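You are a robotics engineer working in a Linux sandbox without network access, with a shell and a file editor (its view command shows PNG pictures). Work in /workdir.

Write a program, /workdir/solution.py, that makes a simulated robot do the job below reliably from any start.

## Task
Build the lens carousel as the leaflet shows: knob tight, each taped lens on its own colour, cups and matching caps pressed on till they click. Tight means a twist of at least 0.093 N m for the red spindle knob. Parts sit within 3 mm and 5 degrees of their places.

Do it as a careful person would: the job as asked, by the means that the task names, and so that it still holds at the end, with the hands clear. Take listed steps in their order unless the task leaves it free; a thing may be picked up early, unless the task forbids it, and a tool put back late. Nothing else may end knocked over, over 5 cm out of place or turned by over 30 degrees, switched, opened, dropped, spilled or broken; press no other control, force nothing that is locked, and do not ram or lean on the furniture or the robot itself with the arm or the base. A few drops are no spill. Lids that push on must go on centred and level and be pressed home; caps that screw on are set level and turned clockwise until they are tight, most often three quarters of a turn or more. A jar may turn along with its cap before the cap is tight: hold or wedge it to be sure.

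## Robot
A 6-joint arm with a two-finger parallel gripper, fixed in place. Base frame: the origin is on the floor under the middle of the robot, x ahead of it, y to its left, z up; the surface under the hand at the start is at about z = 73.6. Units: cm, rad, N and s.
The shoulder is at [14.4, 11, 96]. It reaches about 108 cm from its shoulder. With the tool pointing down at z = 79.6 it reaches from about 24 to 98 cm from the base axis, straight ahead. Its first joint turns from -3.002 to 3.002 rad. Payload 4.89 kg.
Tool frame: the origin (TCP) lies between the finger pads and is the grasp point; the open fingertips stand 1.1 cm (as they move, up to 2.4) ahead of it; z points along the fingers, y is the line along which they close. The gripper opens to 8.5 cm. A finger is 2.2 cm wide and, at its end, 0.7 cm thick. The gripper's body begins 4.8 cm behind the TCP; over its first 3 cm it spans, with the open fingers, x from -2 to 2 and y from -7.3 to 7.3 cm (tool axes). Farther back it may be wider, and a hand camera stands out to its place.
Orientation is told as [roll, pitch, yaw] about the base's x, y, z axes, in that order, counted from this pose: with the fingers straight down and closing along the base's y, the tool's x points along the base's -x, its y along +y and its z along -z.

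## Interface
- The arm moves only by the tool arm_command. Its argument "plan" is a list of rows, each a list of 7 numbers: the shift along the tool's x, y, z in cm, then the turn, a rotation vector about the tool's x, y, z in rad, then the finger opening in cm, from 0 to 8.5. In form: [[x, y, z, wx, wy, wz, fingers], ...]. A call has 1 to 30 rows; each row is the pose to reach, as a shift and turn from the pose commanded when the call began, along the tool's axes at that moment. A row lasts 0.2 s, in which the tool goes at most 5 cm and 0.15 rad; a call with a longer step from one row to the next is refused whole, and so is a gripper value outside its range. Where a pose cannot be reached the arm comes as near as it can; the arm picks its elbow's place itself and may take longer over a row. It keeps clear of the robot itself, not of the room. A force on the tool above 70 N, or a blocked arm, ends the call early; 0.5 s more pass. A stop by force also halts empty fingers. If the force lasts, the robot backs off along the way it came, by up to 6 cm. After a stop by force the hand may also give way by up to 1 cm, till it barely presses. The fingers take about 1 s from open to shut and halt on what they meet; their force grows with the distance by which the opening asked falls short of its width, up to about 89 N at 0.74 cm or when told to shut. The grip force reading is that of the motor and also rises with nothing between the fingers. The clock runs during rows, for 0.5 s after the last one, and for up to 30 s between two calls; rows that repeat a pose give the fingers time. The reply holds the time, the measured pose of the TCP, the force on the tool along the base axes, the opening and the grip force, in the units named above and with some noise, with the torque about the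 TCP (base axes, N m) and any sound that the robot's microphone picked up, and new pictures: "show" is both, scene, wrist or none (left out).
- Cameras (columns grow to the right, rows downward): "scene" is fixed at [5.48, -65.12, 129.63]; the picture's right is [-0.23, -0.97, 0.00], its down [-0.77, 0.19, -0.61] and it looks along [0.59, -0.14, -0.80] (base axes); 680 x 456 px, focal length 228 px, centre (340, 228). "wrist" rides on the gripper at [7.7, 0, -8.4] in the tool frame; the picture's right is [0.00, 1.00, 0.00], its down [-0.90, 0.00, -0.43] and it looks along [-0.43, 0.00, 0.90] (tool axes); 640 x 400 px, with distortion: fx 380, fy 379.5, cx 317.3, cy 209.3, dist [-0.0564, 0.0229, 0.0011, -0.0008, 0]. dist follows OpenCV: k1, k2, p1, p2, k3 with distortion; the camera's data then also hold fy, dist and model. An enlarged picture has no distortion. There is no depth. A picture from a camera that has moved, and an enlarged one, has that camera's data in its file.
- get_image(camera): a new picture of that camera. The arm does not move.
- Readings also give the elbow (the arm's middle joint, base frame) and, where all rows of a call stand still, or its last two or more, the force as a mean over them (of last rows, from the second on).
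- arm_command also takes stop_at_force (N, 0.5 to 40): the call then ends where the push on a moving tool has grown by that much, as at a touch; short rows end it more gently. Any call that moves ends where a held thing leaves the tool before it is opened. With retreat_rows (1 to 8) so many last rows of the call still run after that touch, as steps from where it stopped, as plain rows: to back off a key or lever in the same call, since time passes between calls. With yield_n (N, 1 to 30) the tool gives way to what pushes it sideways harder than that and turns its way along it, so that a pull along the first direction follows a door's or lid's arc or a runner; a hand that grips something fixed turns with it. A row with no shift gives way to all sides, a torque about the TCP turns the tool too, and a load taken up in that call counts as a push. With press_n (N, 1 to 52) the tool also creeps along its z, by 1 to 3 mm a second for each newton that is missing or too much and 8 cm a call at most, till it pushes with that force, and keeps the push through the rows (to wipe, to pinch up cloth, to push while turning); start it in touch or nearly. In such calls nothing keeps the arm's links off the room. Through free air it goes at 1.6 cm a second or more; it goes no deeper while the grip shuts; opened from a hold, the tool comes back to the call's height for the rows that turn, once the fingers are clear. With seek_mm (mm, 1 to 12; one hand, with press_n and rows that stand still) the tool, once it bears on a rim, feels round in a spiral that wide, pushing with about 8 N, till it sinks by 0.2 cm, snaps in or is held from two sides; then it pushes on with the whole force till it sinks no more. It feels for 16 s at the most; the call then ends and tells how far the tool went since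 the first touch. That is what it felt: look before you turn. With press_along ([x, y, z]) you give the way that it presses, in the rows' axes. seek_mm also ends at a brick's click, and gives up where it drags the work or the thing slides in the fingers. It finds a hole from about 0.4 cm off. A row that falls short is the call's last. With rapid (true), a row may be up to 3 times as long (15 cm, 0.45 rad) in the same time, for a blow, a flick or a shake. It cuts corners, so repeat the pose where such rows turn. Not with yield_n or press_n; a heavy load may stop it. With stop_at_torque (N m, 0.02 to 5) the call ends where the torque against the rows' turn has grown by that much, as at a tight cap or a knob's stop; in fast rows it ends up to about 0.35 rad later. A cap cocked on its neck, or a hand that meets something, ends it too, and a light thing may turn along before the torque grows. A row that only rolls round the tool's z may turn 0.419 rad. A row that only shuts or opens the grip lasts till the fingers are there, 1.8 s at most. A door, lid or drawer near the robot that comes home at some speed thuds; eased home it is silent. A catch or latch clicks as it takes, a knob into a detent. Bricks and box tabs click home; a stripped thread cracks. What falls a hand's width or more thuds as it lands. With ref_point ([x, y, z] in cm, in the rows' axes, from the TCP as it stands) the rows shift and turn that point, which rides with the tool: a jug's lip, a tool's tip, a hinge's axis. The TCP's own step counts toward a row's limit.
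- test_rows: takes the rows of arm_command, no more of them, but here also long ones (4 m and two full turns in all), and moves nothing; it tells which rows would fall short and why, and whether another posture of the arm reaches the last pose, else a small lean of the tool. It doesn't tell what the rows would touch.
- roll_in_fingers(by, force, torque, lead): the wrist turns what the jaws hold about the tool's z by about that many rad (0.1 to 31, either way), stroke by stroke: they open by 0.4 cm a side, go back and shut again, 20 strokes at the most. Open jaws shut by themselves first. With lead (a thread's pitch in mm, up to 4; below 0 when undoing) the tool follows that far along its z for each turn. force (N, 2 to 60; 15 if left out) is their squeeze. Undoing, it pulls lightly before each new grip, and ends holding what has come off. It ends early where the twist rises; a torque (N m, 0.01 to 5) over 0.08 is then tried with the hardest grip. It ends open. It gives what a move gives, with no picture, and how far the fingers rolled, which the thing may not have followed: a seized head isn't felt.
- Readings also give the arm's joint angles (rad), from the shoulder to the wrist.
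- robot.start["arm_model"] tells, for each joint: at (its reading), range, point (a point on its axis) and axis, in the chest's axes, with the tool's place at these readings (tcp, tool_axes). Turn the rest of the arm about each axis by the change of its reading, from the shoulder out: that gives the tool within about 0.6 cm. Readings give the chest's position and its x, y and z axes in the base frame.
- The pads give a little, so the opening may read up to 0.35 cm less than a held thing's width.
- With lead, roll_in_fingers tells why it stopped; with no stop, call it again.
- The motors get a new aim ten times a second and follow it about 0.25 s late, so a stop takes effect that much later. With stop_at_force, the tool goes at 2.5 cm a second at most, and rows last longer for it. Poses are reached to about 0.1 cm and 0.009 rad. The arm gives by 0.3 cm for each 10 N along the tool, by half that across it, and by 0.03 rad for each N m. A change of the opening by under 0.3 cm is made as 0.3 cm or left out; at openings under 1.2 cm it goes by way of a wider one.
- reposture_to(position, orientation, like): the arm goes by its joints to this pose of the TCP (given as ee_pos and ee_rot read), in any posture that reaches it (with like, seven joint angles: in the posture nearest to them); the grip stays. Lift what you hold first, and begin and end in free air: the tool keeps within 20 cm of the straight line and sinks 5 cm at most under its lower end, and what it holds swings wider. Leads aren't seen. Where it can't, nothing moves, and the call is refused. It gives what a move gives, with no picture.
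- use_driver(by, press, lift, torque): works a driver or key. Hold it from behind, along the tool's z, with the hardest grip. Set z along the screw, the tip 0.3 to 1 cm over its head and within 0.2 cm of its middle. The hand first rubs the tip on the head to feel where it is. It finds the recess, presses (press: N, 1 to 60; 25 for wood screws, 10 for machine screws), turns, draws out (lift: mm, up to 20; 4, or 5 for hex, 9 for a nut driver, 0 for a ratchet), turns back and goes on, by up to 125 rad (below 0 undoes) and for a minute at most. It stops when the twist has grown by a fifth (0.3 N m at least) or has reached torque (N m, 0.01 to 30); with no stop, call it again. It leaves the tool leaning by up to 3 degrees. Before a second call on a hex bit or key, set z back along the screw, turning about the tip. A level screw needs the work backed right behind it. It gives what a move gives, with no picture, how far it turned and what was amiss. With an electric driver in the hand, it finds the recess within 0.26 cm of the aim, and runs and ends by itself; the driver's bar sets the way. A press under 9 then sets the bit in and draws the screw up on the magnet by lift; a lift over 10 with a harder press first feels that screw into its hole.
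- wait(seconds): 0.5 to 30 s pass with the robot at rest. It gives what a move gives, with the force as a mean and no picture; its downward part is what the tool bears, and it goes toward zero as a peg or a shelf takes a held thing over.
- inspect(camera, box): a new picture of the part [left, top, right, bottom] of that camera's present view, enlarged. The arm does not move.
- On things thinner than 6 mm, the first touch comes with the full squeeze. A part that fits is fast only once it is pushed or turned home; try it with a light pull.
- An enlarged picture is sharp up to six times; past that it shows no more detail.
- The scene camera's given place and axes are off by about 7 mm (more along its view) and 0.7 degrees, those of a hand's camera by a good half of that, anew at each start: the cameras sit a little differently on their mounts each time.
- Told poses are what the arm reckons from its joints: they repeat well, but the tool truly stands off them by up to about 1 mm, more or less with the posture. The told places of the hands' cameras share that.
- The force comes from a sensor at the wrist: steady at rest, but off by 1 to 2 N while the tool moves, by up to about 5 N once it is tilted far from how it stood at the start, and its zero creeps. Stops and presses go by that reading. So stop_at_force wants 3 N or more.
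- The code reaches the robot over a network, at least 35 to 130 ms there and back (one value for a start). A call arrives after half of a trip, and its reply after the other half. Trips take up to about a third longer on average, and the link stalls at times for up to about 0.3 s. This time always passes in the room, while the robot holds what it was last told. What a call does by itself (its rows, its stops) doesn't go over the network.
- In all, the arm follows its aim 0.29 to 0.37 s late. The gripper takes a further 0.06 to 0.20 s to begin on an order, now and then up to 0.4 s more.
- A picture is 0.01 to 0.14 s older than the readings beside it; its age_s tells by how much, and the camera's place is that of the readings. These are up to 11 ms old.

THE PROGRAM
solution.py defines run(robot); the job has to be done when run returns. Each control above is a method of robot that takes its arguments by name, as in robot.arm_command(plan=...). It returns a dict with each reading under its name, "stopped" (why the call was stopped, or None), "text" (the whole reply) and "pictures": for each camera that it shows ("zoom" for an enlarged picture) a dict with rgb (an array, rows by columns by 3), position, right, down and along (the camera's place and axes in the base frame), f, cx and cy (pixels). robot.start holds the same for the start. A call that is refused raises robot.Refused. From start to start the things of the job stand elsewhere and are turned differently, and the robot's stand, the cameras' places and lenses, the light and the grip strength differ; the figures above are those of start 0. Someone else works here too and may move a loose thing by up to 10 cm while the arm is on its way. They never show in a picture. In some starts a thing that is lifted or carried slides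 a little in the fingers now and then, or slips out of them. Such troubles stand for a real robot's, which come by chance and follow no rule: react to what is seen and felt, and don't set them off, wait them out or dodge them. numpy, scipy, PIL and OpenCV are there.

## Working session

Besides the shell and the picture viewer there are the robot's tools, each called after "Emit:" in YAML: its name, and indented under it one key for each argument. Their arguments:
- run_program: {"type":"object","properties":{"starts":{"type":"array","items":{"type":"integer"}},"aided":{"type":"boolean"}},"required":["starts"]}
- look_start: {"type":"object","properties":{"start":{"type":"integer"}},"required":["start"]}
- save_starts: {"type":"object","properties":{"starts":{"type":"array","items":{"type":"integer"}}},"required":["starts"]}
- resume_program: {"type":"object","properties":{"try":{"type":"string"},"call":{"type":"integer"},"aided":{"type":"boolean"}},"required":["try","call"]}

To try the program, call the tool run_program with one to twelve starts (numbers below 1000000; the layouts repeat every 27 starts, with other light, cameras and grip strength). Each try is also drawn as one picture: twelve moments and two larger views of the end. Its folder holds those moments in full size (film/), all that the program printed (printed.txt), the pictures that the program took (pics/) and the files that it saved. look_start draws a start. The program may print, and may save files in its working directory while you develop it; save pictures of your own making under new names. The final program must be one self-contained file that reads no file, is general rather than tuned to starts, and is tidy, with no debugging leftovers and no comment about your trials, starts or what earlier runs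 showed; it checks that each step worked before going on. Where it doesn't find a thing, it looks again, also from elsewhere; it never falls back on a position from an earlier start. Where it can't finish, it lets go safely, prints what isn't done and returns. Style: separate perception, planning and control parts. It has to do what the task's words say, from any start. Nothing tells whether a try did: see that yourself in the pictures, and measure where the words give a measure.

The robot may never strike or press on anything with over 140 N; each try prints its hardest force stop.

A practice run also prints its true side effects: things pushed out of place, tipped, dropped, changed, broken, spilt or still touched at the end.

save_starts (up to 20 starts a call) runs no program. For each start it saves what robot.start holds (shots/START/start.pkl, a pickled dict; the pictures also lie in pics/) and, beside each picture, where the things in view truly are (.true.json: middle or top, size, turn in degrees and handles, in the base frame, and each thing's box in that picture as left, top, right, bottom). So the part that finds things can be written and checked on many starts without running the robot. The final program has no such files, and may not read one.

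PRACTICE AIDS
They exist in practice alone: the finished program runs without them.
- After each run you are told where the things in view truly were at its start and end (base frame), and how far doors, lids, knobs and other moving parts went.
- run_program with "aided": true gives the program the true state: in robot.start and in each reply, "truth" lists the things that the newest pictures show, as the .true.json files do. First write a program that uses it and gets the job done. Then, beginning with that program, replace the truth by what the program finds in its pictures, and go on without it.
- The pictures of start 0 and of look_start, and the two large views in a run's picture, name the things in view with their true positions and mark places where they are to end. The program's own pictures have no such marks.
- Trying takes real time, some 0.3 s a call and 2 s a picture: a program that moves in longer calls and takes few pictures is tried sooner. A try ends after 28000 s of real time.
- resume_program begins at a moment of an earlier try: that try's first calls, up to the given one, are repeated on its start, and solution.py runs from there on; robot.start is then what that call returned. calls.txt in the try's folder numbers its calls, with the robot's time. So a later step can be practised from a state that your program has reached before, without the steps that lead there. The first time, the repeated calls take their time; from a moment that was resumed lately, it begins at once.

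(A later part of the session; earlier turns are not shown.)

Emit:
run_program:
  starts: [20,21,22,23,24,25,26]

```text
start 20: the program ran to its end; ended at 1326 s after 741 calls; force stops 0; side effects: none; picture: runs/033_start20/film.png
truly, at the start (base frame, cm): iron carousel foot middle [52.1, -54.4, 78.8], turned -140.0 degrees; nylon glide ring middle [60.0, -20.4, 75.2], turned -67.0 degrees; pegged wooden platter middle [69.6, -37.7, 76.5], turned 0.0 degrees; brass collar middle [52.0, -26.1, 75.0], turned 166.0 degrees; blue-taped lens middle [33.0, -43.2, 77.5], turned 94.0 degrees; green-taped lens middle [10.9, -51.6, 77.9], turned 88.0 degrees; yellow-taped lens middle [39.3, -71.2, 77.0], turned 6.0 degrees; white-taped lens middle [34.0, -53.2, 78.3], turned 6.0 degrees; red spindle knob middle [49.3, -18.8, 75.6], turned 52.0 degrees; grey lens cup middle [44.5, -30.1, 75.7], turned 5.0 degrees; blue-dotted cap middle [15.7, -64.0, 75.2], turned 61.0 degrees; grey lens cup middle [36.9, -34.3, 75.7], turned 119.0 degrees; green-dotted cap middle [11.9, -84.5, 75.2], turned 18.0 degrees; grey lens cup middle [47.6, -40.5, 75.7], turned 109.0 degrees; yellow-dotted cap middle [-0.5, -59.3, 75.2], turned 82.0 degrees; grey lens cup middle [22.1, -44.2, 75.7], turned -113.0 degrees
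truly, at the end (base frame, cm): pegged wooden platter middle [52.0, -54.3, 79.3], turned -28.0 degrees; brass collar middle [52.1, -54.3, 81.6], turned 146.0 degrees; blue-taped lens middle [45.7, -56.2, 82.6], turned 178.0 degrees; green-taped lens middle [54.0, -60.7, 83.0], turned 129.0 degrees; yellow-taped lens middle [58.4, -52.3, 82.0], turned 52.0 degrees; white-taped lens middle [50.1, -48.0, 83.3], turned 21.0 degrees; red spindle knob middle [52.0, -54.3, 83.1], turned 26.0 degrees; grey lens cup middle [54.0, -60.6, 79.7], turned -1.0 degrees; blue-dotted cap middle [45.7, -56.2, 85.3], turned 87.0 degrees; grey lens cup middle [58.4, -52.3, 79.7], turned 166.0 degrees; green-dotted cap middle [54.0, -60.7, 86.1], turned 53.0 degrees; grey lens cup middle [50.1, -48.0, 79.7], turned 103.0 degrees; yellow-dotted cap middle [58.4, -52.3, 84.2], turned 170.0 degrees; grey lens cup middle [45.7, -56.2, 79.7], turned -54.0 degrees; white-dotted cap middle [50.1, -48.0, 86.8], turned -128.0 degrees
The carousel is built.

start 21: the program ran to its end; ended at 1475 s after 881 calls; force stops 0; side effects: none; picture: runs/033_start21/film.png
truly, at the start (base frame, cm): iron carousel foot middle [70.3, -42.2, 77.3], turned 128.0 degrees; nylon glide ring middle [80.5, -6.1, 73.7], turned 105.0 degrees; pegged wooden platter middle [93.9, -23.0, 75.0], turned 129.0 degrees; brass collar middle [90.9, -1.6, 73.5], turned 134.0 degrees; blue-taped lens middle [89.0, -51.6, 76.0], turned -84.0 degrees; green-taped lens middle [54.5, -59.3, 76.4], turned 29.0 degrees; yellow-taped lens middle [47.4, -51.3, 75.5], turned 100.0 degrees; white-taped lens middle [56.3, -80.8, 76.8], turned -156.0 degrees; red spindle knob middle [76.1, -19.0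, 74.1], turned -145.0 degrees; grey lens cup middle [67.8, -22.2, 74.2], turned 90.0 degrees; blue-dotted cap middle [67.4, -77.4, 73.7], turned -4.0 degrees; grey lens cup middle [55.7, -28.2, 74.2], turned 140.0 degrees; green-dotted cap middle [40.3, -61.3, 73.7], turned 123.0 degrees; grey lens cup middle [53.0, -40.6, 74.2], turned 56.0 degrees; yellow-dotted cap middle [64.3, -60.1, 73.7], turned 166.0 degrees; grey lens cup middle [47.0, -71.3, 74.2], turned -116.0 degrees
truly, at the end (base frame, cm): iron carousel foot middle [70.2, -42.2, 77.3], turned 126.0 degrees; pegged wooden platter middle [70.2, -42.2, 77.8], turned 108.0 degrees; blue-taped lens middle [76.1, -45.2, 81.0], turned -94.0 degrees; green-taped lens middle [73.2, -36.4, 81.4], turned 23.0 degrees; yellow-taped lens middle [64.3, -39.2, 80.5], turned 116.0 degrees; white-taped lens middle [67.3, -48.1, 81.8], turned -156.0 degrees; red spindle knob middle [70.2, -42.2, 81.6], turned -165.0 degrees; grey lens cup middle [64.3, -39.2, 78.2], turned 73.0 degrees; blue-dotted cap middle [76.1, -45.2, 83.7], turned -131.0 degrees; grey lens cup middle [73.2, -36.3, 78.2], turned 115.0 degrees; green-dotted cap middle [73.2, -36.4, 84.5], turned 156.0 degrees; grey lens cup middle [67.3, -48.1, 78.2], turned 28.0 degrees; yellow-dotted cap middle [64.3, -39.2, 82.6], turned 176.0 degrees; grey lens cup middle [76.1, -45.1, 78.2], turned -90.0 degrees; white-dotted cap middle [67.3, -48.1, 85.2], turned 124.0 degrees
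Trying again: a pose was out of reach.
The carousel is built.

start 22: the program ran to its end; ended at 1569 s after 905 calls; force stops 0; side effects: none; picture: runs/033_start22/film.png
truly, at the start (base frame, cm): iron carousel foot middle [75.2, -35.4, 78.8], turned -129.0 degrees; nylon glide ring middle [63.5, -0.8, 75.2], turned -55.0 degrees; pegged wooden platter middle [84.9, -14.4, 76.5], turned 56.0 degrees; brass collar middle [62.8, -16.8, 75.0], turned -40.0 degrees; blue-taped lens middle [51.5, -47.6, 77.5], turned -67.0 degrees; green-taped lens middle [59.7, -67.8, 77.9], turned 164.0 degrees; yellow-taped lens middle [69.5, -53.1, 76.9], turned 165.0 degrees; white-taped lens middle [52.7, -62.0, 78.2], turned 153.0 degrees; red spindle knob middle [63.9, -43.2, 75.6], turned 60.0 degrees; grey lens cup middle [62.7, -29.7, 75.6], turned 82.0 degrees; blue-dotted cap middle [43.6, -72.6, 75.2], turned 6.0 degrees; grey lens cup middle [54.8, -22.2, 75.6], turned -11.0 degrees; green-dotted cap middle [40.7, -51.9, 75.2], turned -107.0 degrees; grey lens cup middle [55.9, -36.5, 75.6], turned 136.0 degrees; yellow-dotted cap middle [34.9, -59.0, 75.2], turned 125.0 degrees; grey lens cup middle [46.0, -35.2, 75.6], turned 51.0 degrees
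truly, at the end (base frame, cm): pegged wooden platter middle [79.6, -32.6, 79.3], turned 37.0 degrees; blue-taped lens middle [78.7, -39.2, 82.5], turned -103.0 degrees; green-taped lens middle [86.2, -33.5, 82.9], turned -167.0 degrees; yellow-taped lens middle [80.5, -26.0, 81.9], turned -114.0 degrees; white-taped lens middle [73.1, -31.7, 83.2], turned 176.0 degrees; red spindle knob middle [79.6, -32.6, 83.1], turned 65.0 degrees; grey lens cup middle [73.0, -31.7, 79.6], turned 83.0 degrees; blue-dotted cap middle [78.7, -39.2, 85.2], turned 6.0 degrees; grey lens cup middle [86.1, -33.5, 79.6], turned 2.0 degrees; green-dotted cap middle [86.2, -33.5, 86.0], turned -74.0 degrees; grey lens cup middle [80.5, -26.0, 79.6], turned 127.0 degrees; yellow-dotted cap middle [80.5, -26.0, 84.1], turned 152.0 degrees; grey lens cup middle [78.7, -39.1, 79.6], turned 54.0 degrees; white-dotted cap middle [73.1, -31.7, 86.7], turned 95.0 degrees
Trying again: the blue-dotted cap did not go in.
The carousel is built.

start 23: the program ran to its end; ended at 578 s after 390 calls; force stops 0; side effects: none; picture: runs/033_start23/film.png
truly, at the start (base frame, cm): iron carousel foot middle [79.6, -54.4, 78.2], turned -38.0 degrees; nylon glide ring middle [77.6, -23.4, 74.6], turned -128.0 degrees; pegged wooden platter middle [91.0, -32.9, 75.9], turned -129.0 degrees; brass collar middle [59.8, -38.2, 74.4], turned -84.0 degrees; green-taped lens middle [46.9, -60.6, 77.3], turned -152.0 degrees; yellow-taped lens middle [46.8, -74.6, 76.3], turned 36.0 degrees; white-taped lens middle [54.4, -49.8, 77.6], turned 82.0 degrees; red spindle knob middle [71.7, -27.3, 75.0], turned -68.0 degrees; grey lens cup middle [64.5, -29.3, 75.0], turned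 44.0 degrees; blue-dotted cap middle [68.7, -71.7, 74.6], turned -105.0 degrees; grey lens cup middle [70.8, -40.9, 75.0], turned -51.0 degrees; green-dotted cap middle [61.1, -60.6, 74.6], turned 160.0 degrees; grey lens cup middle [65.1, -48.2, 75.0], turned 153.0 degrees; yellow-dotted cap middle [54.5, -70.3, 74.6], turned 178.0 degrees; grey lens cup middle [40.8, -51.8, 75.0], turned 180.0 degrees; white-dotted cap middle [32.5, -67.4, 74.6], turned -33.0 degrees
truly, at the end (base frame, cm): iron carousel foot middle [79.5, -54.3, 78.2], turned -38.0 degrees; pegged wooden platter middle [79.6, -54.4, 78.7], turned -145.0 degrees; brass collar middle [79.5, -54.3, 81.0], turned -87.0 degrees; green-taped lens middle [46.9, -60.6, 77.3], turned -152.0 degrees; yellow-taped lens middle [46.8, -74.6, 76.3], turned 36.0 degrees; white-taped lens middle [54.4, -49.8, 77.6], turned 82.0 degrees; red spindle knob middle [74.9, -26.5, 75.0], turned 90.0 degrees; grey lens cup middle [64.5, -29.3, 75.0], turned 44.0 degrees; blue-dotted cap middle [68.7, -71.7, 74.6], turned -105.0 degrees; grey lens cup middle [70.8, -40.9, 75.0], turned -51.0 degrees; green-dotted cap middle [61.1, -60.6, 74.6], turned 160.0 degrees; grey lens cup middle [65.1, -48.2, 75.0], turned 153.0 degrees; yellow-dotted cap middle [54.5, -70.3, 74.6], turned 178.0 degrees; grey lens cup middle [40.8, -51.8, 75.0], turned 180.0 degrees; white-dotted cap middle [32.5, -67.4, 74.6], turned -33.0 degrees
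Trying again: there is no way to bring the knob to its place.
Trying again: there is no way to bring the knob to its place.
Trying again: there is no way to bring the knob to its place.
Trying again: there is no way to bring the knob to its place.
Trying again: there is no way to bring the knob to its place.
Trying again: there is no way to bring the knob to its place.
Trying again: there is no way to bring the knob to its place.
Trying again: there is no way to bring the knob to its place.
Trying again: there is no way to bring the knob to its place.
Stopped, as there is no way to bring the knob to its place. Not done: knob, cup, cup, cup, cup, white-taped lens, yellow-taped lens, green-taped lens, blue-taped lens, white-dotted cap, yellow-dotted cap, green-dotted cap, blue-dotted cap.

start 24: the program ran to its end; ended at 1538 s after 867 calls; force stops 0; side effects: none; picture: runs/033_start24/film.png
truly, at the start (base frame, cm): iron carousel foot middle [57.8, -56.2, 77.3], turned -140.0 degrees; nylon glide ring middle [69.9, -27.6, 73.7], turned 62.0 degrees; pegged wooden platter middle [80.4, -46.4, 75.0], turned -165.0 degrees; brass collar middle [58.9, -23.8, 73.5], turned -127.0 degrees; blue-taped lens middle [23.2, -48.6, 76.0], turned -58.0 degrees; green-taped lens middle [32.0, -78.1, 76.4], turned 98.0 degrees; yellow-taped lens middle [43.6, -64.4, 75.4], turned -17.0 degrees; white-taped lens middle [26.1, -66.5, 76.7], turned -35.0 degrees; red spindle knob middle [54.9, -28.6, 74.1], turned 135.0 degrees; grey lens cup middle [45.4, -39.6, 74.1], turned -65.0 degrees; blue-dotted cap middle [8.8, -65.3, 73.6], turned 170.0 degrees; grey lens cup middle [58.9, -39.0, 74.1], turned 113.0 degrees; green-dotted cap middle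 [15.2, -58.8, 73.6], turned 132.0 degrees; grey lens cup middle [30.0, -43.9, 74.1], turned 148.0 degrees; yellow-dotted cap middle [13.1, -73.1, 73.6], turned -160.0 degrees; grey lens cup middle [37.5, -53.8, 74.1], turned 167.0 degrees
truly, at the end (base frame, cm): pegged wooden platter middle [57.8, -56.2, 77.8], turned 178.0 degrees; blue-taped lens middle [62.6, -51.7, 81.0], turned -105.0 degrees; green-taped lens middle [53.2, -51.3, 81.4], turned 158.0 degrees; yellow-taped lens middle [52.9, -60.7, 80.4], turned 88.0 degrees; white-taped lens middle [62.2, -61.1, 81.7], turned -11.0 degrees; red spindle knob middle [57.8, -56.2, 81.6], turned 129.0 degrees; grey lens cup middle [53.3, -51.4, 78.1], turned -61.0 degrees; blue-dotted cap middle [62.6, -51.7, 83.7], turned -145.0 degrees; grey lens cup middle [62.2, -61.1, 78.1], turned 100.0 degrees; green-dotted cap middle [53.2, -51.3, 84.5], turned 163.0 degrees; grey lens cup middle [62.6, -51.8, 78.1], turned 158.0 degrees; yellow-dotted cap middle [52.9, -60.7, 82.6], turned -130.0 degrees; grey lens cup middle [52.9, -60.7, 78.1], turned 135.0 degrees; white-dotted cap middle [62.2, -61.1, 85.2], turned -5.0 degrees
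Trying again: the green-taped lens is not where it was.
The carousel is built.

start 25: the program ran to its end; ended at 1415 s after 802 calls; force stops 0; side effects: none; picture: runs/033_start25/film.png
truly, at the start (base frame, cm): iron carousel foot middle [67.2, -47.8, 78.4], turned 141.0 degrees; nylon glide ring middle [71.7, -17.3, 74.8], turned 24.0 degrees; pegged wooden platter middle [91.3, -41.9, 76.1], turned -134.0 degrees; brass collar middle [43.6, -36.3, 74.6], turned -36.0 degrees; blue-taped lens middle [57.2, -61.8, 77.1], turned -153.0 degrees; green-taped lens middle [32.8, -83.3, 77.5], turned 64.0 degrees; yellow-taped lens middle [60.2, -71.6, 76.6], turned -165.0 degrees; white-taped lens middle [42.8, -67.8, 77.9], turned -152.0 degrees; red spindle knob middle [82.3, -28.1, 75.2], turned 160.0 degrees; grey lens cup middle [74.5, -31.0, 75.3], turned -40.0 degrees; blue-dotted cap middle [70.0, -69.5, 74.8], turned -84.0 degrees; grey lens cup middle [49.1, -57.1, 75.3], turned 53.0 degrees; green-dotted cap middle [32.7, -65.3, 74.8], turned -109.0 degrees; grey lens cup middle [50.4, -41.1, 75.3], turned 39.0 degrees; yellow-dotted cap middle [28.2, -75.6, 74.8], turned 144.0 degrees; grey lens cup middle [41.3, -47.0, 75.3], turned -65.0 degrees
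truly, at the end (base frame, cm): pegged wooden platter middle [67.2, -47.8, 78.9], turned -155.0 degrees; brass collar middle [67.2, -47.8, 81.2], turned -30.0 degrees; blue-taped lens middle [69.4, -41.5, 82.1], turned 162.0 degrees; green-taped lens middle [61.0, -45.6, 82.5], turned 96.0 degrees; yellow-taped lens middle [64.9, -54.0, 81.6], turned 152.0 degrees; white-taped lens middle [73.4, -50.0, 82.9], turned -127.0 degrees; red spindle knob middle [67.2, -47.7, 82.7], turned 132.0 degrees; grey lens cup middle [65.0, -54.0, 79.3], turned -78.0 degrees; blue-dotted cap middle [69.4, -41.5, 84.9], turned -33.0 degrees; grey lens cup middle [61.0, -45.5, 79.3], turned 66.0 degrees; green-dotted cap middle [61.0, -45.6, 85.7], turned -81.0 degrees; grey lens cup middle [73.4, -50.0, 79.3], turned 45.0 degrees; yellow-dotted cap middle [64.9, -54.0, 83.8], turned 166.0 degrees; grey lens cup middle [69.4, -41.6, 79.3], turned -71.0 degrees; white-dotted cap middle [73.4, -50.0, 86.4], turned -57.0 degrees
Trying again: a pose was out of reach.
The carousel is built.

start 26: the program ran to its end; ended at 1840 s after 1023 calls; force stops 0; side effects: none; picture: runs/033_start26/film.png
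truly, at the start (base frame, cm): iron carousel foot middle [68.0, -49.3, 78.0], turned 41.0 degrees; nylon glide ring middle [63.1, -30.9, 74.4], turned 29.0 degrees; pegged wooden platter middle [93.9, -41.7, 75.7], turned 32.0 degrees; brass collar middle [71.5, -23.2, 74.2], turned -120.0 degrees; blue-taped lens middle [70.5, -64.8, 76.7], turned 21.0 degrees; green-taped lens middle [32.4, -70.4, 77.1], turned 30.0 degrees; yellow-taped lens middle [58.6, -59.9, 76.2], turned -65.0 degrees; white-taped lens middle [64.8, -72.1, 77.5], turned -54.0 degrees; red spindle knob middle [85.2, -27.0, 74.8], turned 123.0 degrees; grey lens cup middle [81.9, -59.1, 74.9], turned -135.0 degrees; blue-dotted cap middle [35.1, -79.8, 74.4], turned -30.0 degrees; grey lens cup middle [57.8, -39.7, 74.9], turned -175.0 degrees; green-dotted cap middle [45.4, -70.1, 74.4], turned -9.0 degrees; grey lens cup middle [52.4, -51.9, 74.9], turned 10.0 degrees; yellow-dotted cap middle [40.2, -47.3, 74.4], turned -56.0 degrees; grey lens cup middle [38.1, -59.1, 74.9], turned -162.0 degrees
truly, at the end (base frame, cm): pegged wooden platter middle [68.1, -49.3, 78.5], turned 5.0 degrees; brass collar middle [68.1, -49.3, 80.8], turned -145.0 degrees; blue-taped lens middle [63.9, -54.4, 81.7], turned -50.0 degrees; green-taped lens middle [73.2, -53.5, 82.1], turned 62.0 degrees; yellow-taped lens middle [72.3, -44.2, 81.2], turned 51.0 degrees; white-taped lens middle [62.9, -45.0, 82.5], turned -42.0 degrees; red spindle knob middle [68.1, -49.2, 82.3], turned 99.0 degrees; grey lens cup middle [73.1, -53.5, 78.9], turned -146.0 degrees; blue-dotted cap middle [35.1, -79.8, 74.4], turned -30.0 degrees; grey lens cup middle [63.0, -45.0, 78.9], turned -178.0 degrees; green-dotted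 cap middle [49.3, -59.2, 74.4], turned -122.0 degrees; grey lens cup middle [72.3, -44.2, 78.9], turned -48.0 degrees; yellow-dotted cap middle [72.3, -44.2, 83.3], turned -48.0 degrees; grey lens cup middle [63.8, -54.3, 78.9], turned 178.0 degrees; white-dotted cap middle [62.9, -45.0, 85.9], turned -124.0 degrees
Trying again: the yellow-taped lens sits badly in the fingers.
Trying again: the yellow-dotted cap slipped out of the fingers.
Trying again: a pose was out of reach.
Trying again: a pose was out of reach.
Trying again: a pose was out of reach.
Trying again: a pose was out of reach.
Trying again: a pose was out of reach.
Trying again: a pose was out of reach.
Trying again: a pose was out of reach.
Trying again: a pose was out of reach.
Trying again: a pose was out of reach.
Stopped, as the green-dotted cap slipped out of the fingers. Not done: green-dotted cap, blue-dotted cap.
```

```bash
cd /workdir && for s in 21 25 26; do echo == $s; grep -n "out of reach" runs/033_start$s/calls.txt | cut -c1-420 | head -4; done; head -3 runs/033_start26/calls.txt | cut -c1-400; wc -l runs/033_start26/calls.txt
```

```text
== 21
== 25
== 26
1 2.5 s arm_command
2 2.6 s test_rows
3 2.7 s test_rows
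1023 runs/033_start26/calls.txt
```

View /workdir/runs/033_start26/film.png

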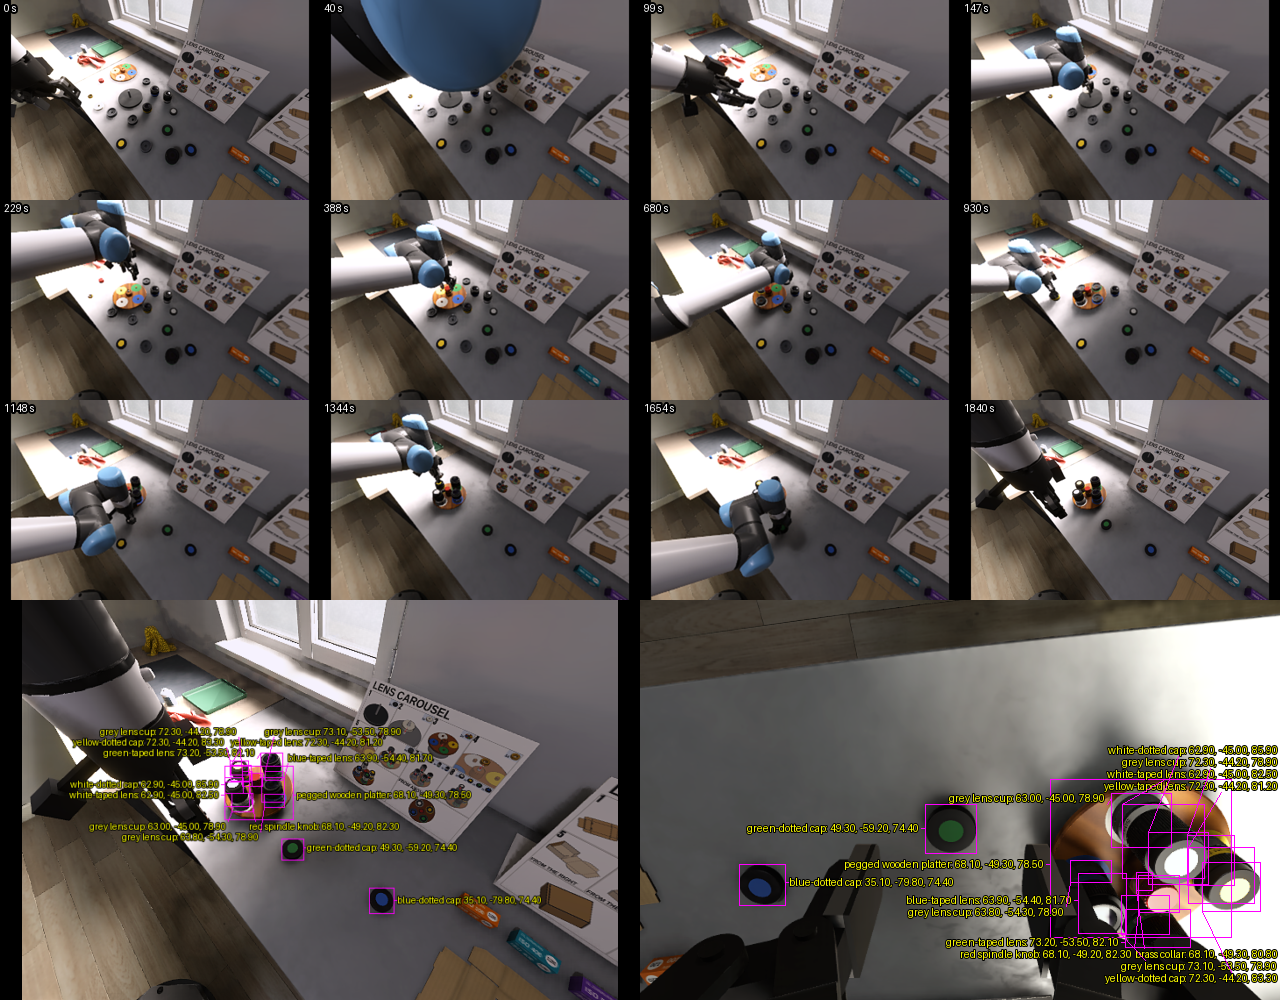

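Emit:
save_starts:
  starts: [20,21,22,23,24,25,26]

```text
shots/20: start.pkl, pics/000_scene.true.json, pics/000_wrist.true.json
shots/21: start.pkl, pics/000_scene.true.json, pics/000_wrist.true.json
shots/22: start.pkl, pics/000_scene.true.json, pics/000_wrist.true.json
shots/23: start.pkl, pics/000_scene.true.json, pics/000_wrist.true.json
shots/24: start.pkl, pics/000_scene.true.json, pics/000_wrist.true.json
shots/25: start.pkl, pics/000_scene.true.json, pics/000_wrist.true.json
shots/26: start.pkl, pics/000_scene.true.json, pics/000_wrist.true.json
```

```bash
cd /workdir && ls && wc -l src/*.py && cat src/m_plan.py
```

```text
__pycache__
base.py
build.sh
cal0.py
dat.py
data
e1.py
e2.py
e3.py
e4.py
ed.py
exp.py
final.py
final_v3.py
gather.py
holds.py
log.txt
mont.py
pics
prof0.py
runs
rv.py
shots
sol.py
solution.py
src
src_v1
src_v2
start0
t1.py
t2.py
t3.py
t4.py
t_cal.py
t_det.py
t_prof.py
t_prof2.py
t_room.py
tmp
vis.py
x.sh
    71 src/a_head.py
   237 src/b_kit.py
   222 src/c_view.py
   142 src/d_detect.py
    58 src/e_room.py
    57 src/f_held.py
   145 src/g_fallen.py
   351 src/m_plan.py
   172 src/p_control.py
   762 src/t_job.py
    72 src/z_debug.py
  2289 total
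# --------------------------------------------------------------------------------------------
# Planning
# --------------------------------------------------------------------------------------------

FINGER_GAP = 1.4
LEAST_STRETCH = 30
LEAN_RANGE = -1.05, 0.9
YAWS = np.linspace(-math.pi, math.pi, 40, endpoint=False)
WRIST_HOUSING = 6.0 * np.vstack([-UP, heading(YAWS[::5]), 0.71 * (heading(YAWS[::5]) - UP)])
LEANS = sorted([0, 0.08, 0.16, 0.24, 0.32, 0.4, -0.08, -0.16, -0.24, -0.32, -0.4, -0.5, -0.6, -0.7,
                -0.8, -0.9], key=abs)


class Linkage:
    """The arm's proportions, to tell which poses it reaches."""

    def __init__(self, start):
        model = start["arm_model"]
        points, axes = np.array(model["point"]), np.array(model["axis"])
        wrist = points[6] + axes[6] * ((points[5] - points[6]) @ axes[6])

        def length(a, b):
            return np.linalg.norm(np.cross(a - b, axes[1]))

        self.shoulder = np.array(start["chest position"]) + points[0]
        self.span = length(points[3], points[1]) + length(points[4], points[3])
        self.knuckle = length(wrist, points[4])
        self.sideways = (wrist - points[0]) @ axes[1]
        self.hand = np.linalg.norm(model["tcp"] - wrist)
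        self.swing = list(model["range"][0])
        self.roll = model["range"][6][1] - 0.12

    def bearing(self, point):
        return math.atan2(point[1] - self.shoulder[1], point[0] - self.shoulder[0])

    def spot(self, bearing, distance, z):
        return at_height(self.shoulder + distance * heading(bearing), z)

    def joints(self, pose):
        """The first joint's angle, and the middles of the wrist's joints from the hand back."""
        down = pose.axes[:, 2]
        wrist = pose.tcp - self.hand * down
        first = self.bearing(wrist) - math.asin(min(self.sideways / apart(wrist, self.shoulder), 1))
        across = heading(first + math.pi / 2)
        out = np.cross(down, across)
        knuckle = wrist - self.knuckle * out / np.linalg.norm(out)
        return first, np.array([wrist, knuckle, knuckle - self.sideways * across])

    def posture(self, pose):
        """The stretch that the arm has to spare, and its first and last joint's angles."""
        back, _, down = pose.axes.T
        first, (wrist, knuckle, forearm) = self.joints(pose)
        out = wrist - knuckle
        spare = self.span - np.linalg.norm(forearm - self.shoulder)
        return spare, first, math.atan2(np.cross(back, out) @ down, -out @ back)

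    def points(self, pose, body):
        """Points on the wrist and on a body that is given in the tool frame."""
        wrist = self.joints(pose)[1][:, None] + WRIST_HOUSING
        return np.vstack([pose.tcp + body @ pose.axes.T, *wrist])

    def keep_off(self, pose):
        """Narrows the first joint's range where the arm has met the stand at this pose."""
        first = self.joints(pose)[0]
        for end, side in enumerate((-1, 1)):
            if side * (self.swing[end] - first) < 0.15:
                self.swing[end] = first - side * 0.03

    def reaches(self, pose, spare=1.2):
        left, first, last = self.posture(pose)
        return (left > spare and self.swing[0] < first < self.swing[1] and abs(last) < self.roll
                and not self.cramp(pose))

    def cramp(self, pose):
        """By how much the wrist would be too near the shoulder."""
        return max(LEAST_STRETCH - apart(pose.tcp - self.hand * pose.axes[:, 2], self.shoulder), 0)

    def within_reach(self, pose):
        """The pose, moved in or out as far as the arm needs."""
        pose = pose.shifted(self.cramp(pose) * heading(self.bearing(pose.tcp)))
        for _ in range(3):
            spare, first, _ = self.posture(pose)
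            if spare > 0.5 and self.swing[0] <= first <= self.swing[1]:
                break
            bearing = self.bearing(pose.tcp) + np.clip(first, *self.swing) - first
            distance = apart(pose.tcp, self.shoulder) - max(0.6 - spare, 0)
            pose = replace(pose, tcp=self.spot(bearing, distance, pose.tcp[2]))
        return pose

    def unwound_yaw(self, pose):
        """The pose's yaw, counted the way round that the last joint goes."""
        _, first, last = self.posture(pose)
        return first - last + wrap(pose.yaw - first + last)

    def line(self, start, goal, stride):
        """Poses along a straight line; the wrist turns evenly and the way round that it can."""
        def swing(tcp):
            return self.joints(Pose(tcp, 0, 0))[0]

        twists = [self.unwound_yaw(pose) - swing(pose.tcp) for pose in (start, goal)]
        marks = np.linspace(0, 1, 21)
        tcps = start.tcp + marks[:, None] * (goal.tcp - start.tcp)
        yaws = np.interp(marks, [0, 1], twists) + [swing(tcp) for tcp in tcps]
        leans = np.interp(marks, [0, 1], [start.lean, goal.lean])
        effort = np.maximum(np.linalg.norm(np.diff(tcps, axis=0), axis=1) / stride,
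                            np.hypot(np.diff(yaws), np.diff(leans)) / 0.12) + 1e-6
        effort = np.concatenate([[0], np.cumsum(effort)])
        rows = np.linspace(0, effort[-1], math.ceil(effort[-1]) + 1)[1:]
        table = np.column_stack([np.interp(rows, effort, column)
                                 for column in (*tcps.T, yaws, leans)])
        return [self.within_reach(Pose(row[:3], row[3], row[4])) for row in table]


def columns_of(piece):
    """Upright cylinders (x, y, top, radius) that enclose a piece."""
    if piece.axes[2, 2] < 0.999:
        return [(*point, 0.6) for point in piece.rims()]
    section = piece.shape.section
    return [(*(piece.place + corner[1] * UP), corner[0]) for corner in section
            if (section >= corner).all(1).sum() == 1]


def gaps(points, columns):
    """How far each point is beside, and above, each of the columns near them."""
    reach, low, high = columns[:, 3:] + 3, points[:, :2].min(0), points[:, :2].max(0)
    near = (columns[:, :2] > low - reach) & (columns[:, :2] < high + reach)
    columns = columns[near.all(1)]
    return cdist(points[:, :2], columns[:, :2]) - columns[:, 3], points[:, 2:] - columns[:, 2]


def clearance(points, columns):
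    """The least distance from the points to the columns that reach up to them."""
    beside, above = gaps(points, columns[columns[:, 2] > points[:, 2].min() - 0.05])
    corner = (beside > 0) & (above > 0)
    return np.where(corner, np.hypot(beside, above), np.maximum(beside, above)).min(initial=9.0)


def lift_needed(points, columns, floor, margin=1.1):
    """How far the points must rise to pass over the columns and the floor."""
    beside, above = gaps(points, columns)
    return (margin - above)[beside < margin].max(initial=floor - points[:, 2].min())


def lattice(points, margin, step, level):
    """Evenly spaced places on a level, all over the box round the points."""
    low, high = points.min(0) - margin, points.max(0) + margin
    return grid(np.arange(low[0], high[0], step), np.arange(low[1], high[1], step), [level])


def outside(points, ground):
    """How far each point lies outside the part of the table that the ground's points span."""
    hull = cv2.convexHull(ground[:, :2].astype(np.float32))
    depths = [cv2.pointPolygonTest(hull, (float(x), float(y)), True) for x, y, _ in points]
    return -np.minimum(depths, 0)


def cheapest(options):
    """Of options that each begin with their cost, the best; None where none will do."""
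    feasible = (option for option in options if option[0] < math.inf)
    return min(feasible, key=lambda option: option[0], default=None)


class Planner:
    """Chooses holds and poses among the columns. Yaws that have failed are shunned."""

    def __init__(self, linkage, table, columns, shunned):
        self.linkage, self.table, self.columns, self.shunned = linkage, table, columns, shunned

    def cost(self, pose, hand, rise, columns):
        """How awkward it is to have the hand at a pose and go straight up from it."""
        linkage = self.linkage
        if not (linkage.reaches(pose) and linkage.reaches(pose.shifted(rise * UP), 0.6)):
            return math.inf
        points = linkage.points(pose, hand)
        room = clearance(points, columns)
        if room < -0.3 or points[:, 2].min() < self.table + 0.12:
            return math.inf
        spare, _, last = linkage.posture(pose)
        crowding = 2 * max(1.6 - room, 0) ** 2 + 4 * (room < 0.1)
        strain = 0.1 * abs(last) + 0.3 * max(3 - spare, 0)
        failures = sum(abs(wrap(pose.yaw - yaw)) < 0.5 for yaw in self.shunned)
        return crowding + strain + 1.5 * failures

    def stance(self, hold, place, rise):
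        """The cost and pose of the roomiest way to have a part stand at a place."""
        hand, columns = hand_points(hold.shape.width + FINGER_GAP), self.columns
        columns = columns[apart(columns[:, :3], place) + columns[:, 3] > hold.shape.width / 2 + 0.2]
        poses = [hold.pose(place, yaw) for yaw in self.linkage.bearing(place) + YAWS]
        best = cheapest((self.cost(pose, hand, rise, columns), pose) for pose in poses)
        return best or (math.inf, None)

    def least_lean(self, shape, place, rise):
        leans = (lean for lean in LEANS if self.stance(planned_hold(shape, lean), place, rise)[1])
        return abs(next(leans, 0.0))

    def grasp(self, piece, goal=None, rise=0, most_lean=1.0):
        """The hold and pose in which to take a standing part so that it can be set at the goal."""
        best = math.inf, None
        for lean in LEANS:
            penalty = 4 * abs(lean)
            if penalty > best[0] or abs(lean) > most_lean:
                break
            hold = planned_hold(piece.shape, lean)
            cost, pose = self.stance(hold, piece.place, 7)
            if goal is not None and cost + penalty < best[0]:
                cost += self.stance(hold, goal, rise)[0]
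            if cost + penalty < best[0]:
                best = cost + penalty, (hold, pose)
        return best[1]

    def rescue(self, piece):
        """The hold and pose in which to take a fallen part so as to turn it most upright."""
        shape, axis = piece.shape, piece.axes[:, 2]
        hand = np.vstack([hand_points(shape.width + FINGER_GAP), hand_points(shape.width)])
        band = piece.to_base((shape.band_low + shape.band_high) / 2 * UP)
        options = []
        for yaw in math.atan2(axis[1], axis[0]) + YAWS:
            skew = abs(axis @ heading(yaw + math.pi / 2))
            for lean in np.linspace(*LEAN_RANGE, 27) if skew < 0.1 else ():
                axes, best_side = tool_axes(yaw, lean), 0.7 * math.sin(lean)
                level = wrap(lean + math.atan2(axis @ heading(yaw), axis[2]))
                tilts = resting_tilts(level)
                if not tilts or shape is PLATTER and not -0.7 < level < 0.4:
                    continue
                for side, depth in grid([best_side, 0.75, -0.75], [1.0, 0.7, 0.45, 0.25, 0.1]):
                    tcp = band - axes @ [side, 0, tip_ahead(shape.width) - depth]
                    penalty = (8 * abs(tilts[0]) + 2 * level ** 2 + lean ** 2 + 10 * skew - depth
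                               + abs(side - best_side))
                    hold = Hold(shape, (piece.place - tcp) @ axes, level)
                    options.append((penalty, hold, Pose(tcp, yaw, lean)))
        best = math.inf, None
        for penalty, hold, pose in sorted(options, key=lambda option: option[0]):
            if penalty >= best[0]:
                break
            cost = penalty + self.cost(pose, hand, 7, self.columns)
            if cost < best[0]:
                best = cost, (hold, pose)
        return best[1]

    def rest(self, hold, spots):
        """The pose in which to lay a held part down: upright if it can be, else on its side."""
        hand, options = hand_points(hold.shape.width + FINGER_GAP), []
        for tilt, yaw in itertools.product(resting_tilts(hold.lean), YAWS[::2]):
            lean = wrap(hold.lean + tilt)
            axes = tool_axes(yaw, lean)
            piece = hold.piece(np.zeros(3), axes)
            lowest = piece.rims()[:, 2].min()
            fall = max(lowest - (hand @ axes[2]).min() + 0.15, 0)
            for rank, spot in enumerate(spots if fall < 1.0 else ()):
                pose = Pose(spot - at_height(piece.middle, lowest - fall), yaw, lean)
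                outward = piece.axes[:, 2] @ heading(self.linkage.bearing(spot))
                penalty = 8 * abs(tilt) + 2 * outward + 0.1 * rank
                options.append((self.cost(pose, hand, 4, self.columns) + penalty, pose))
        best = cheapest(options)

    def poke(self, shape, spot):
        """The pose in which the shut fingertips bear on a spot of a part."""
        holds = (Hold(shape, np.array([0.45 * np.sign(lean), 0, tip_ahead(0)]), lean)
                 for lean in LEANS)
        return next(filter(None, (self.stance(hold, spot, 4)[1] for hold in holds)), None)

    def free_spots(self, shape, near, ground):
        """Roomy places for a part in easy reach, the best first."""
        spots = lattice(ground, 0, 2.5, self.table)
        spots = np.vstack([spots[outside(spots, ground) == 0], ground])
        room = gaps(spots, self.columns)[0].min(1) - shape.radius
        strain = np.maximum(abs(apart(spots, self.linkage.shoulder) - 66) - 5, 0)
        merit = np.minimum(room, 6) - 0.15 * strain - 0.03 * apart(spots, near)
        order = np.argsort(-merit)
        return spots[order][room[order] > 0.5][:12]


def planned_hold(shape, lean):
    """The hold with the fingertips' lower corners as far down the part as they may go."""
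    axes = tool_axes(0, lean)
    side = 0.55 * np.clip(lean / 0.3, -1, 1)
    rise = shape.band_low + (1.1 - abs(side)) * abs(math.sin(lean))
    return Hold(shape, np.array([side, 0, tip_ahead(shape.width)]) - rise * axes[2], lean)


def resting_tilts(level):
    """The ways up in which the hand can lay down a part that it holds level at this lean."""
    return [tilt for tilt in (0, -math.pi / 2, math.pi / 2)
            if LEAN_RANGE[0] < wrap(level + tilt) < LEAN_RANGE[1]]


def viewpoint(linkage, body, columns, floor, point, yaw, lean):
    """A clear pose from which the camera looks closely at a point."""
    lean = np.clip(lean, -0.7, 0.5)
    axes = tool_axes(yaw, lean)
    for back in range(11, 36):
        pose = linkage.within_reach(Pose(point - axes @ [3.5, 0, back], yaw, lean))
        if lift_needed(linkage.points(pose, body), columns, floor, 1.2) <= 0:
            return pose
    raise Setback("there is no room to look")


def high_route(linkage, body, columns, floor, start, goal):
    """Poses that lead up, across above everything, and down to the goal."""
    def raised(pose):
        return linkage.within_reach(replace(pose, tcp=at_height(pose.tcp, level)))

    level = max(start.tcp[2], goal.tcp[2])
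    for _ in range(2):
        across = [raised(start)] + linkage.line(raised(start), raised(goal), 1.5)
        lifts = [lift_needed(linkage.points(pose, body), columns, floor) for pose in across]
        level += max(0, *lifts)
    corners = [start, *(raised(pose) for pose in (start, goal) if level > pose.tcp[2] + 0.1), goal]
    return [pose for here, there in zip(corners, corners[1:])
            for pose in linkage.line(here, there, 4.0) + [there]]


def bare_track(radius, columns, ground, start, goal):
    """A level track for a thing of this radius that keeps over bare table as far as it can."""
    cells = lattice(np.vstack([ground, start, goal]), 3, 1.5, ground[0, 2])
    beside, above = gaps(cells, columns)
    clutter = (ramp(beside - radius, 4.0, 0.5) ** 2 * (3 - above)).max(1)
    toll = 1 + clutter + outside(cells, ground) ** 2 / 4
    tree = KDTree(cells[:, :2])
    a, b = tree.query_pairs(2.2, output_type="ndarray").T
    graph = coo_matrix(((toll[a] + toll[b]) * apart(cells[a], cells[b]), (a, b)), 2 * (len(cells),))
    first, last = tree.query([start[:2], goal[:2]])[1]
    onward = csgraph.dijkstra(graph, directed=False, indices=last, return_predecessors=True)[1]
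    path = [first]
    while path[-1] != last:
        path.append(onward[path[-1]])
    track = np.vstack([start, cells[path[1:-1]], goal])
    track[1:-1] = uniform_filter1d(track, 3, axis=0)[1:-1]
    return track


def low_route(linkage, body, columns, floor, start, goal, track):
    """Poses along a track, no higher than need be: a part that slips out has not far to fall."""
    turns = [start] + linkage.line(start, replace(goal, tcp=at_height(goal.tcp, start.tcp[2])), 4.0)
    yaws, leans = np.unwrap([pose.yaw for pose in turns]), [pose.lean for pose in turns]
    marks = np.linspace(0, 1, max(len(turns), math.ceil(1.3 * len(track))))
    table = np.column_stack([np.interp(marks, np.linspace(0, 1, len(column)), column)
                             for column in (track[:, 0], track[:, 1], yaws, leans)])
    poses = [linkage.within_reach(Pose(at_height(row, floor + 3), row[2], row[3])) for row in table]
    lifts = [lift_needed(linkage.points(pose, body), columns, floor) for pose in poses]
    lifts = maximum_filter1d(lifts, 5)
    corners = [start] + [pose.shifted(lift * UP) for pose, lift in zip(poses, lifts)] + [goal]
    route = []
    for here, there in zip(corners, corners[1:]):
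        route += linkage.line(here, there, 2.0)
        if abs(there.tcp[2] - here.tcp[2]) > 1.5:
            route.append(there)
    return route + [goal]
```

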